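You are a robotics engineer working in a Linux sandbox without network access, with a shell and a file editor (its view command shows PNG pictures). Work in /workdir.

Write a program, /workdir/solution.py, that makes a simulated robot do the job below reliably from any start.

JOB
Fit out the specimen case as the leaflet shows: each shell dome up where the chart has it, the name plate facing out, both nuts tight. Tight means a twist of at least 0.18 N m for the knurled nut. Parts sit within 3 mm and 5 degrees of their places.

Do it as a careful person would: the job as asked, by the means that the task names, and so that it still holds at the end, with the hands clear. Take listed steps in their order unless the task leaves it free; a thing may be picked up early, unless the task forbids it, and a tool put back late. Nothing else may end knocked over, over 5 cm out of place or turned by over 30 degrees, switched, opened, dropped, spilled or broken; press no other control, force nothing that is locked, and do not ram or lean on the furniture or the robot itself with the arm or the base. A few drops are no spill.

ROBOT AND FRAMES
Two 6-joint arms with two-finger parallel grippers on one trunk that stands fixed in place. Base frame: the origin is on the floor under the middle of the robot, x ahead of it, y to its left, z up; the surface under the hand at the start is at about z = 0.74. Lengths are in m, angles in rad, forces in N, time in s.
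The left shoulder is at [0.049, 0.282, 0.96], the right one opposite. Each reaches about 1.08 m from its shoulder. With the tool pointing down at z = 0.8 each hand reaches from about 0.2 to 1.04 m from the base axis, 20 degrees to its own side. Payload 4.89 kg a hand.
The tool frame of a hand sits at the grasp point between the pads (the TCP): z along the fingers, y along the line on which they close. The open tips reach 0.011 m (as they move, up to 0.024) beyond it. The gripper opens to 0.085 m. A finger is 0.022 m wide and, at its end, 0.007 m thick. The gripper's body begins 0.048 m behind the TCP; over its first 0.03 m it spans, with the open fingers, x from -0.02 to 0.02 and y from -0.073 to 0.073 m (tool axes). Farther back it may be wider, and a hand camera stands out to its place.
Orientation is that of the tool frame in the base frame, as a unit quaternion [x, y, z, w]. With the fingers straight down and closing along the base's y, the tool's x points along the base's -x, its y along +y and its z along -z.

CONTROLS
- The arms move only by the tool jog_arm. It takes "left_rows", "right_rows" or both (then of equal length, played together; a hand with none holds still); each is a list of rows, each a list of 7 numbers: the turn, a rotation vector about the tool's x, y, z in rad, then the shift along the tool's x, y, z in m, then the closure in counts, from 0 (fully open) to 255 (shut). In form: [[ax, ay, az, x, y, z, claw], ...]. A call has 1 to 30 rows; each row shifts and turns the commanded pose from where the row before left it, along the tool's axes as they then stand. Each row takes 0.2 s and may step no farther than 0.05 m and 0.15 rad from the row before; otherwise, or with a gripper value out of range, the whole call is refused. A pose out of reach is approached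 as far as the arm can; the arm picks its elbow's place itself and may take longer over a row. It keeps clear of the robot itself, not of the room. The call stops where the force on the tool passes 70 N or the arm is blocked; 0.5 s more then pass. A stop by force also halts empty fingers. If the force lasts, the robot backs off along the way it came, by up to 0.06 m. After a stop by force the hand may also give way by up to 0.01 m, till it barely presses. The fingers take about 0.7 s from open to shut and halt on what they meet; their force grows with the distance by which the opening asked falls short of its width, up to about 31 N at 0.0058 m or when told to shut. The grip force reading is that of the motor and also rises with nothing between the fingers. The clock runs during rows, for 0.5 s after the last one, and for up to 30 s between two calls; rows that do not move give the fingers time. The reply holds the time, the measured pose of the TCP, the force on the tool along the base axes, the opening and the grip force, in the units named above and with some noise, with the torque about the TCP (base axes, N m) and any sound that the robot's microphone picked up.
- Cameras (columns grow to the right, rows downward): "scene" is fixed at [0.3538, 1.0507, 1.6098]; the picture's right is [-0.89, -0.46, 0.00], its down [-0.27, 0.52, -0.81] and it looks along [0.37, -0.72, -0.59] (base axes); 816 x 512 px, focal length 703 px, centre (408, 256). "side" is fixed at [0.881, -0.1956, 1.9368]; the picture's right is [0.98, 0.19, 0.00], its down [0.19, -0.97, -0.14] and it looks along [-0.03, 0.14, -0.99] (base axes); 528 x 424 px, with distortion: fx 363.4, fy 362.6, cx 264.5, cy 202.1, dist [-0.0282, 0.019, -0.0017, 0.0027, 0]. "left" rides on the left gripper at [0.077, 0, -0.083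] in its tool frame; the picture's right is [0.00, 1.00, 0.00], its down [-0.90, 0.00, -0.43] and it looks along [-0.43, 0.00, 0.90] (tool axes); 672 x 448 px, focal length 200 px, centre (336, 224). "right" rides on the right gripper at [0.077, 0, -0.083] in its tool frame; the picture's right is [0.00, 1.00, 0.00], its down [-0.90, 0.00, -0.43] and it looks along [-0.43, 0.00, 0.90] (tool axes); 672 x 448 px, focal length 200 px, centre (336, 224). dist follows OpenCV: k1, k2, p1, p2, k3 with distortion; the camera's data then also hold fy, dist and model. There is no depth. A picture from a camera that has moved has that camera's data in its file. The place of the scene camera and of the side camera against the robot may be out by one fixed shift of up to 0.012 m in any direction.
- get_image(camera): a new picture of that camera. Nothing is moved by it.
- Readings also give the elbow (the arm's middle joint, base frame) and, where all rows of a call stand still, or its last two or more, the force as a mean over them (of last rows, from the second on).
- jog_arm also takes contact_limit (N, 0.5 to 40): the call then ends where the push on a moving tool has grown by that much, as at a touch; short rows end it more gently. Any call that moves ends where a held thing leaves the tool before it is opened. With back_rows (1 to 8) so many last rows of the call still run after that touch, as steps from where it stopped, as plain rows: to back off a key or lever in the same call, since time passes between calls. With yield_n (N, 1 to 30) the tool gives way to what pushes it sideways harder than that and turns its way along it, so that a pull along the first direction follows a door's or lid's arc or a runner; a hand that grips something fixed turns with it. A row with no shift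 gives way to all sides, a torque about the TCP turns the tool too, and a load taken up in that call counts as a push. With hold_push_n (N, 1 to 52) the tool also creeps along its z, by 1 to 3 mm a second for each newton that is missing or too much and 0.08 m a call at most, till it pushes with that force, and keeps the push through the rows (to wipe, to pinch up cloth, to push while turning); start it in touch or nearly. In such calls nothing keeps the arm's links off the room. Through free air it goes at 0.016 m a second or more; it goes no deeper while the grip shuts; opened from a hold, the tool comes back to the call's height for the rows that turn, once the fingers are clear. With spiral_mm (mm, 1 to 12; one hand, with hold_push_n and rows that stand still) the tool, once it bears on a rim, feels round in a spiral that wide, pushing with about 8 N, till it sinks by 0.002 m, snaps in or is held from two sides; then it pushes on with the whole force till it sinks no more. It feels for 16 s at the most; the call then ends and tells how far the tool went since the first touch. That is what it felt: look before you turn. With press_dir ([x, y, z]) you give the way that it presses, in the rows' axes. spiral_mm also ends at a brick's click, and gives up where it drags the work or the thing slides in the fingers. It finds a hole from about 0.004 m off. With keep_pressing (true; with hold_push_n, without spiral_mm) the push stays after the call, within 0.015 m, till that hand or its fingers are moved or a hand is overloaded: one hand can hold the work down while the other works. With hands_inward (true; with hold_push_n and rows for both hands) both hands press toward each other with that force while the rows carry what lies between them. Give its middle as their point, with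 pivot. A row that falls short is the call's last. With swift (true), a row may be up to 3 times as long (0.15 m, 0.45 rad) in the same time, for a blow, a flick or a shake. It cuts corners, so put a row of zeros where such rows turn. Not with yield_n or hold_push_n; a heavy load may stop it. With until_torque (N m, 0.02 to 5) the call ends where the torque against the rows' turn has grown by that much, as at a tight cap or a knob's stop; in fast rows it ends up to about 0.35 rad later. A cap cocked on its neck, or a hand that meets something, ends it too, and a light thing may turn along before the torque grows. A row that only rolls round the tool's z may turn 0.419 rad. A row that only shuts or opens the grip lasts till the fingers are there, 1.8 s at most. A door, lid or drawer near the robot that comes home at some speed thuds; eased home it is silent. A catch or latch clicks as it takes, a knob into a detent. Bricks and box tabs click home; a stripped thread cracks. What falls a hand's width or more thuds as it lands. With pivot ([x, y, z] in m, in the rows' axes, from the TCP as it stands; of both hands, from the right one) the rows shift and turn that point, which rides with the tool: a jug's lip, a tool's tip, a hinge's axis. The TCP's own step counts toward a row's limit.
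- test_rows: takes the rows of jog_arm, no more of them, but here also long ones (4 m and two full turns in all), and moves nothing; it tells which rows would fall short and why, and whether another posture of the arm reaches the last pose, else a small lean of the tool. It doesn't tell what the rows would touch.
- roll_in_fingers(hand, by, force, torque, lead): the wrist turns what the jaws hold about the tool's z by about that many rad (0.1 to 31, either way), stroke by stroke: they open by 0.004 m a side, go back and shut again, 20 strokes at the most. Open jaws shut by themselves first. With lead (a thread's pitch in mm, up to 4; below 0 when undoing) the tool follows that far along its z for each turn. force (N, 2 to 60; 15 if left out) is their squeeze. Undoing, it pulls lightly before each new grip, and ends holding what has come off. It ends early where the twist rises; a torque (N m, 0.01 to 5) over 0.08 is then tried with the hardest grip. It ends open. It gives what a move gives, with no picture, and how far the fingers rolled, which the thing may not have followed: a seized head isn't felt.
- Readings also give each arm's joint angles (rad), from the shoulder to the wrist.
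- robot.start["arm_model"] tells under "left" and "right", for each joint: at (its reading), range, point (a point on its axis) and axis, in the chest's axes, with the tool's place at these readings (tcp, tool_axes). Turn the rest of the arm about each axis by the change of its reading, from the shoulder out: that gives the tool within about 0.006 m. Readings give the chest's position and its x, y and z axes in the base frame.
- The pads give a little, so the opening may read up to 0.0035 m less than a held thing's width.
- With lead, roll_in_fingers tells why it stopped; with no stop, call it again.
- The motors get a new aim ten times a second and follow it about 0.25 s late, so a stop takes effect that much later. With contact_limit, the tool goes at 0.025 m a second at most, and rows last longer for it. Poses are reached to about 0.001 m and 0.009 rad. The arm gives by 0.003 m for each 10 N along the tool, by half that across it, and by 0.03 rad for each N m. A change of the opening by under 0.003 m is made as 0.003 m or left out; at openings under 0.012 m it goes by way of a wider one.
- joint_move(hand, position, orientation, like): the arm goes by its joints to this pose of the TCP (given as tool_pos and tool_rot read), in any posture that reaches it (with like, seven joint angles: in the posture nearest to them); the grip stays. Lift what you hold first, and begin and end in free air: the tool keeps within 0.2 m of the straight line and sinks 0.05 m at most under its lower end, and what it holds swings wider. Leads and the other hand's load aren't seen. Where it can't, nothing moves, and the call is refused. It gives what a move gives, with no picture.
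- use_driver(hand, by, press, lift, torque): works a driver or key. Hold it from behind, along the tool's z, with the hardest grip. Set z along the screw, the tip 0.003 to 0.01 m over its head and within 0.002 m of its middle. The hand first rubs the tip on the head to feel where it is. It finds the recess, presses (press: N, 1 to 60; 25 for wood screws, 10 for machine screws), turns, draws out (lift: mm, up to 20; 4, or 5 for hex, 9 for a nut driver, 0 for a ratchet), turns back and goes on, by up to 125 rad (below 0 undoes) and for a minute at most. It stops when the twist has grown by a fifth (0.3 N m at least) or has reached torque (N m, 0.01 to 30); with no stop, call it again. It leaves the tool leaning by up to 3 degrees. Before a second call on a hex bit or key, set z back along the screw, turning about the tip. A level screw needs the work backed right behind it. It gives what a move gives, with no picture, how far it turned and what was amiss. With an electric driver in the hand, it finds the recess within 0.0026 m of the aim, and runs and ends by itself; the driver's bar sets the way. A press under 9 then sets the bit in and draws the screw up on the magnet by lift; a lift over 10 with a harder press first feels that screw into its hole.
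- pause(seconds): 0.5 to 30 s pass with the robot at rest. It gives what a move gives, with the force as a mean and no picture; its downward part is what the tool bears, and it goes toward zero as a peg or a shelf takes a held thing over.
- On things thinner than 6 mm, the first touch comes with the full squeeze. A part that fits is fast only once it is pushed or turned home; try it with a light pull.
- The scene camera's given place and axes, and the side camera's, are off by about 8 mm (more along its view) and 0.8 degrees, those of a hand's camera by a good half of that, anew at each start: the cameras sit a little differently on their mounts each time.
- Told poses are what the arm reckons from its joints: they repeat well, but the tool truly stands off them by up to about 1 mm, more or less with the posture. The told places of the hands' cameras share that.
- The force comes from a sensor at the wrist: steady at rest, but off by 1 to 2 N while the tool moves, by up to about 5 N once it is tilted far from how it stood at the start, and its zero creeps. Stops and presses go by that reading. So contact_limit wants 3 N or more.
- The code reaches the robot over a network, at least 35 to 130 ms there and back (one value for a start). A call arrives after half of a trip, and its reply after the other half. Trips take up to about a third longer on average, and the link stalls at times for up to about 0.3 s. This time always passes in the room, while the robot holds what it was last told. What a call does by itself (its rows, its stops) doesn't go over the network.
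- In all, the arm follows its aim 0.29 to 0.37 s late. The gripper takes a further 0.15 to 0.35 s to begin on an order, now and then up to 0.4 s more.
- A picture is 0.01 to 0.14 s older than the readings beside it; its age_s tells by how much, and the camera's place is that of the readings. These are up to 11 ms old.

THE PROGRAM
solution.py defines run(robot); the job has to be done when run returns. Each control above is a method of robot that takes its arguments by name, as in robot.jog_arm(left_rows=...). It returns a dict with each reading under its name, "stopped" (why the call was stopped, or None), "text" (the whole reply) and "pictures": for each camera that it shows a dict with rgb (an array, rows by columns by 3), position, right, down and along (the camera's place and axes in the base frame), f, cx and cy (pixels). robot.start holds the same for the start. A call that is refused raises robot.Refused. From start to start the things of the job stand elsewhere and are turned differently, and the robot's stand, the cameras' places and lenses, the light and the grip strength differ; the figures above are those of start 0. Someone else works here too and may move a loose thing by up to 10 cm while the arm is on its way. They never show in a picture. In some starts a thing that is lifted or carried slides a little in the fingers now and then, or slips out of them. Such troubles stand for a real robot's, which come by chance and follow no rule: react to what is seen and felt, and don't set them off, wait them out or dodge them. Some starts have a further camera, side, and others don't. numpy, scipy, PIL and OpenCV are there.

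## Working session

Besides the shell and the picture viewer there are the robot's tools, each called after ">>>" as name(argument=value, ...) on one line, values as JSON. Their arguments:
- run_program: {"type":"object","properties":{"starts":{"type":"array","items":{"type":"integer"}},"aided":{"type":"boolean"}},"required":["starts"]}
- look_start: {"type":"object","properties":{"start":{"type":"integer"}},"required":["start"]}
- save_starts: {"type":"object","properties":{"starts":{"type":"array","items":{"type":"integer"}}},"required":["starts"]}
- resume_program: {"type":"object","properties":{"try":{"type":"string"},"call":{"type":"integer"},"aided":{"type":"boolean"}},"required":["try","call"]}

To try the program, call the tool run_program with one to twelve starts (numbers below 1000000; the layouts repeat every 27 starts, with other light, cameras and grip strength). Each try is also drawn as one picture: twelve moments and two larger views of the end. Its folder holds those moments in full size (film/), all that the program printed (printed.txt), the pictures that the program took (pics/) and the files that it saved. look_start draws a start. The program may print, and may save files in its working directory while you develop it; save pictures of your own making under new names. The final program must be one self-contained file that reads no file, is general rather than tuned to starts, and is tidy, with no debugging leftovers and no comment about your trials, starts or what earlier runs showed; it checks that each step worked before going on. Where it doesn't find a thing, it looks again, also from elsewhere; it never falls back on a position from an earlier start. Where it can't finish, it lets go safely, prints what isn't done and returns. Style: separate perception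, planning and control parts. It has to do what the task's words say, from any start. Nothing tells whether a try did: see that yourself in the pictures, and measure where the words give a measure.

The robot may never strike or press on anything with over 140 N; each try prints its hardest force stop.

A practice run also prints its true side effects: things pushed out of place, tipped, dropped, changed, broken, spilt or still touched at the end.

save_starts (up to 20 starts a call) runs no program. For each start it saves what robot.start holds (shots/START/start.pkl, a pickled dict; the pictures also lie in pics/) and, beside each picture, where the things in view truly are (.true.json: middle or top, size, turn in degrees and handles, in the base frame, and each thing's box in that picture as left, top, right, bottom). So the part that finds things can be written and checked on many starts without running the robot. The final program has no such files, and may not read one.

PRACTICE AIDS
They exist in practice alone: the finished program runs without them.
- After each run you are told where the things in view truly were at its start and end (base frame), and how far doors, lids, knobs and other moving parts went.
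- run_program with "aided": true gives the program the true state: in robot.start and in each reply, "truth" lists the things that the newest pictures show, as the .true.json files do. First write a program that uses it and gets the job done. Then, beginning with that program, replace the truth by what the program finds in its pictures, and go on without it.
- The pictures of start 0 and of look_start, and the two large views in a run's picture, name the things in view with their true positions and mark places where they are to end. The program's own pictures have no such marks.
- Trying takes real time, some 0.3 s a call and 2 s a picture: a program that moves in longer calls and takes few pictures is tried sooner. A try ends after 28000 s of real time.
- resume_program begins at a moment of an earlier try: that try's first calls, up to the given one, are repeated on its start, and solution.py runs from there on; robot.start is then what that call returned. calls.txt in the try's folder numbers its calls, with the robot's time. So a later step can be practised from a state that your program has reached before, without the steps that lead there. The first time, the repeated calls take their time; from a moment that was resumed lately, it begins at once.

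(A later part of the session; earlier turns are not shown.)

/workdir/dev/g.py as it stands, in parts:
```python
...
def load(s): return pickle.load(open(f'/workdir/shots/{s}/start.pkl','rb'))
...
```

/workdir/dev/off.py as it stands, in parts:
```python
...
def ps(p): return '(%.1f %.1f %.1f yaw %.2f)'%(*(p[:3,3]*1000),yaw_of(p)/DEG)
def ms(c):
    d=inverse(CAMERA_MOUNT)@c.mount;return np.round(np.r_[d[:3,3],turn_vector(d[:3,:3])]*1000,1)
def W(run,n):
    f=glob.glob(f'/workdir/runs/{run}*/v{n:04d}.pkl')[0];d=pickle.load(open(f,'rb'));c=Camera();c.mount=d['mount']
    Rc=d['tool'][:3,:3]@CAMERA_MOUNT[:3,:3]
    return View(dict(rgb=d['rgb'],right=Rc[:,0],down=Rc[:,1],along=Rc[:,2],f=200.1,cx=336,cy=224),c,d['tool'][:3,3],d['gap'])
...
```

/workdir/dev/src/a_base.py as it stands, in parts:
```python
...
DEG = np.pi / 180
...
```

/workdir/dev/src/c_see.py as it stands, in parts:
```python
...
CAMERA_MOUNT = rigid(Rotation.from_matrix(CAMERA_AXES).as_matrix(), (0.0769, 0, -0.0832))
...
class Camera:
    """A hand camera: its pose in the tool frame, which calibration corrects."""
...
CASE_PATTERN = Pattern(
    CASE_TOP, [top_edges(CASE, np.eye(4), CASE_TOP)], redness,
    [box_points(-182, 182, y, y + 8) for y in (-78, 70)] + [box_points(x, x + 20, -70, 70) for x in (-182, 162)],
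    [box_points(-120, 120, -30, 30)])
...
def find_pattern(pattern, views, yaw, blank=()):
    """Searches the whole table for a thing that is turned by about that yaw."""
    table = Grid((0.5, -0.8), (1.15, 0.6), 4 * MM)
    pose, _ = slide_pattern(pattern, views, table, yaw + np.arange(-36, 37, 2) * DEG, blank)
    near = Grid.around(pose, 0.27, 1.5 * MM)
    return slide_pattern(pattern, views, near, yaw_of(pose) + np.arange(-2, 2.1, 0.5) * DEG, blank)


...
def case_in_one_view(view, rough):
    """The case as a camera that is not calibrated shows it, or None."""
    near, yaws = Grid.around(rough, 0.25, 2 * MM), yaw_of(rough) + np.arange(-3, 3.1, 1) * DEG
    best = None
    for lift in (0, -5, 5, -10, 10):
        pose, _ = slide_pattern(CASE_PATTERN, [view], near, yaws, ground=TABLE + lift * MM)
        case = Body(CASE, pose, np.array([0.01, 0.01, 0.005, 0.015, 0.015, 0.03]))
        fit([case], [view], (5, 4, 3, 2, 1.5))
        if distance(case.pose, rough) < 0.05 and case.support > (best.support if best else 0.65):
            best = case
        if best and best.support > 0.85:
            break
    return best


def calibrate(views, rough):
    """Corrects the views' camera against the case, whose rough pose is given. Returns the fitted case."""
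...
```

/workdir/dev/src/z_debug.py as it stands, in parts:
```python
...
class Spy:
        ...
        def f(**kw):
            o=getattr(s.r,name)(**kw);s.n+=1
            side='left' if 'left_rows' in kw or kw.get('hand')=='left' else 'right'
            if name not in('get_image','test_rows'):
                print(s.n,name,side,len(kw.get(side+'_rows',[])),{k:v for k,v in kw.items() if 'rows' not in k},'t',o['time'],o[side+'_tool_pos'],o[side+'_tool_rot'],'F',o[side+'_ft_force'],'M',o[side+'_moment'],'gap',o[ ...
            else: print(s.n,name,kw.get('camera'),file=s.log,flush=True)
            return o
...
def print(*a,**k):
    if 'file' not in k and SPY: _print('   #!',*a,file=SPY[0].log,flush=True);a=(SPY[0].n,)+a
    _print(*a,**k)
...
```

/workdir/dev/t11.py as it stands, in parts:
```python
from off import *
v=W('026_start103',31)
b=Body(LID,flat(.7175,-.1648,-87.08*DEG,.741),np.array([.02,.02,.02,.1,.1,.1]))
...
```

View /workdir/v/a.png

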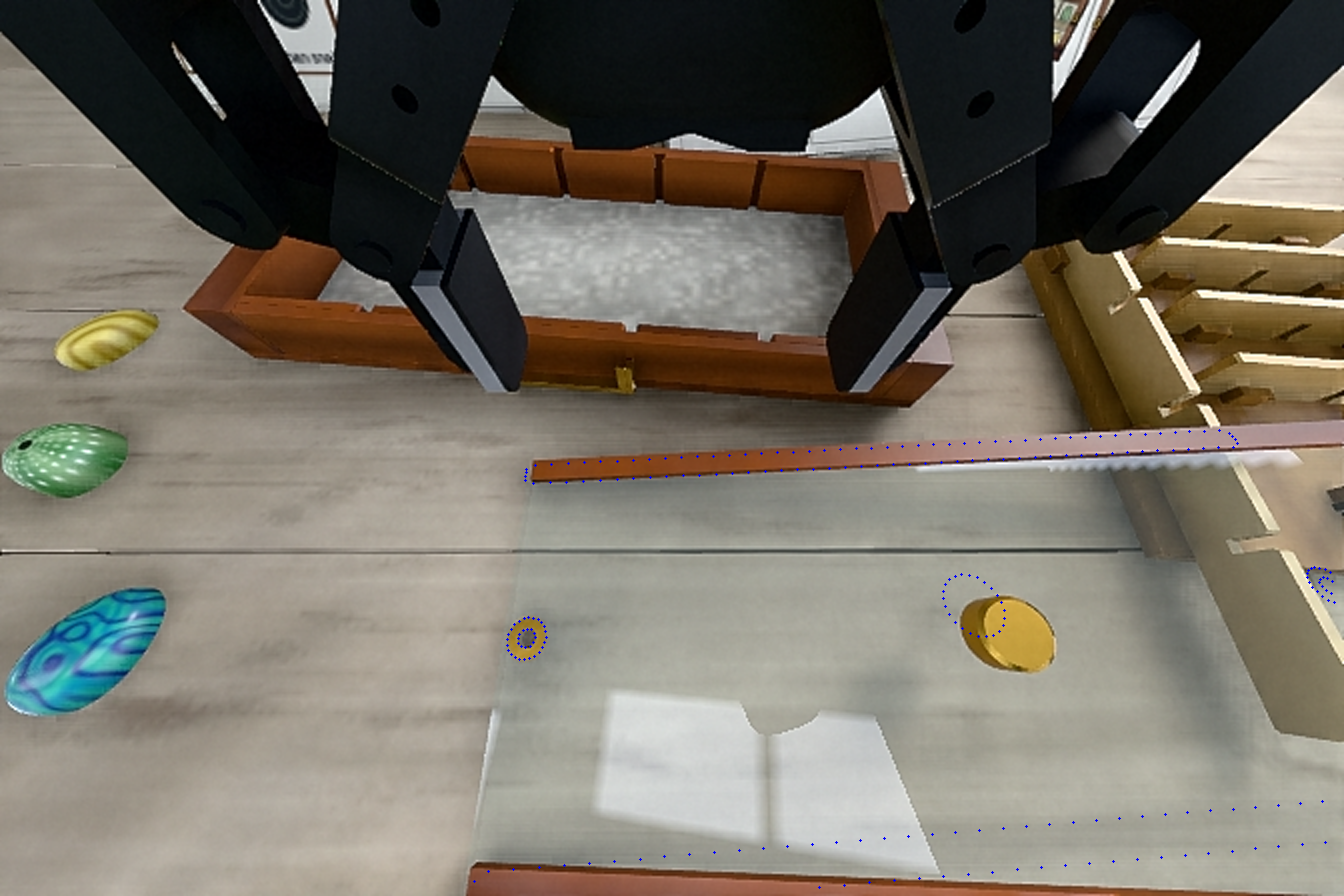

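```bash
cd /workdir/dev; cp -r src src_026; grep -n "settle\|\.force" src/*.py | head; python3 - <<'E'
import re
p='src/c_see.py';s=open(p).read()
s=s.replace("case.support > (best.support if best else 0.65)","case.support > (best.support if best else 0.78)")
open(p,'w').write(s)
E
cat > t12.py <<'E'
from off import *
for run in ['026_start100','026_start101','026_start102','026_start103','026_start104','026_start113']:
    ns=sorted(int(f[-8:-4]) for f in glob.glob(f'/workdir/runs/{run}/v*.pkl'))
    vs=[W(run,n) for n in ns[:12]]
    side=[pickle.load(open(f'/workdir/runs/{run}/v{n:04d}.pkl','rb'))['side'] for n in ns[:12]]
    k=side.index('left')
    R,L=vs[k-5:k],vs[k:k+4]
    for group in (R,L):
        c=Camera()
        for v in group: v.camera=c
    t=time.time()
    rough,_=find_pattern(CASE_PATTERN,R[:1],-90*DEG)
    case=calibrate(R,rough);print(run,'R',ms(R[0].camera),round(case.support,2),ps(case.pose))
    for order in ([0,1,2,3],[1,2,3,0]):
        L[0].camera.mount=CAMERA_MOUNT.copy()
        c2=calibrate([L[i] for i in order],case.pose);print('   L',order,ms(L[0].camera),round(c2.support,2),ps(c2.pose),round(time.time()-t))
E
python3 t12.py
```

```text
src/f_ctl.py:25:        self.force = np.array(reply[f"{self.side}_ft_force"])
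src/f_ctl.py:77:    def settle(self, pose, shift=0.3 * MM, angle=0.005):
026_start100 R [  5.4   0.7 -11.8 -13.7  -0.5   6. ] 0.94 (940.2 -78.1 740.0 yaw -88.97)
   L [0, 1, 2, 3] [ 0.1  1.   1.9  3.  -5.6 -4.7] 0.91 (939.3 -77.5 740.0 yaw -88.77) 2
   L [1, 2, 3, 0] [ 0.1  1.   1.9  3.  -5.6 -4.7] 0.91 (939.3 -77.5 740.0 yaw -88.77) 3
026_start101 R [-2.6  4.3  2.8 -0.5  2.9 13. ] 0.9 (918.1 -40.6 740.0 yaw -86.57)
   L [0, 1, 2, 3] [ 2.8  0.5  3.2  3.4 -4.4 -3.2] 0.91 (917.6 -40.7 740.0 yaw -86.58) 3
   L [1, 2, 3, 0] [ 2.8  0.5  3.2  3.4 -4.4 -3.2] 0.91 (917.6 -40.7 740.0 yaw -86.58) 5
026_start102 R [ 1.5 -0.5  0.  -0.1  5.2 -1.6] 0.93 (914.8 -58.4 740.0 yaw -95.40)
   L [0, 1, 2, 3] [-0.5  3.4  7.4 -6.4  7.1  1.1] 0.94 (915.1 -58.3 740.0 yaw -95.19) 3
   L [1, 2, 3, 0] [-0.5  3.4  7.4 -6.4  7.1  1.1] 0.94 (915.1 -58.3 740.0 yaw -95.19) 3
026_start103 R [  3.4   6.    6.8  -5.  -11.9   1.9] 0.91 (916.1 -4.0 740.0 yaw -95.00)
   L [0, 1, 2, 3] [ 4.1  3.  -2.1 -7.1 -0.9 -4.3] 0.94 (916.6 -3.9 740.0 yaw -94.92) 3
   L [1, 2, 3, 0] [ 4.1  3.  -2.1 -7.1 -0.9 -4.3] 0.94 (916.6 -3.9 740.0 yaw -94.92) 5
026_start104 R [ 0.3  6.3  1.9 -1.8 -1.7 -2.3] 0.86 (922.8 -52.9 740.0 yaw -93.67)
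   L [0, 1, 2, 3] [-0.9  2.3 -1.6 -1.9  4.2 -4.1] 0.93 (923.7 -52.0 740.0 yaw -93.36) 3
   L [1, 2, 3, 0] [-0.9  2.3 -1.6 -1.9  4.2 -4.1] 0.93 (923.7 -52.0 740.0 yaw -93.36) 3
026_start113 R [ 2.3  3.2 -1.5 -3.1 -2.9  4.9] 0.84 (923.0 -142.9 740.0 yaw -84.91)
   L [0, 1, 2, 3] [ -0.5   1.4 -10.7   2.2   1.5  -5.2] 0.86 (922.6 -141.8 740.0 yaw -84.77) 5
   L [1, 2, 3, 0] [ -0.5   1.4 -10.7   2.2   1.5  -5.2] 0.86 (922.6 -141.8 740.0 yaw -84.77) 8
```

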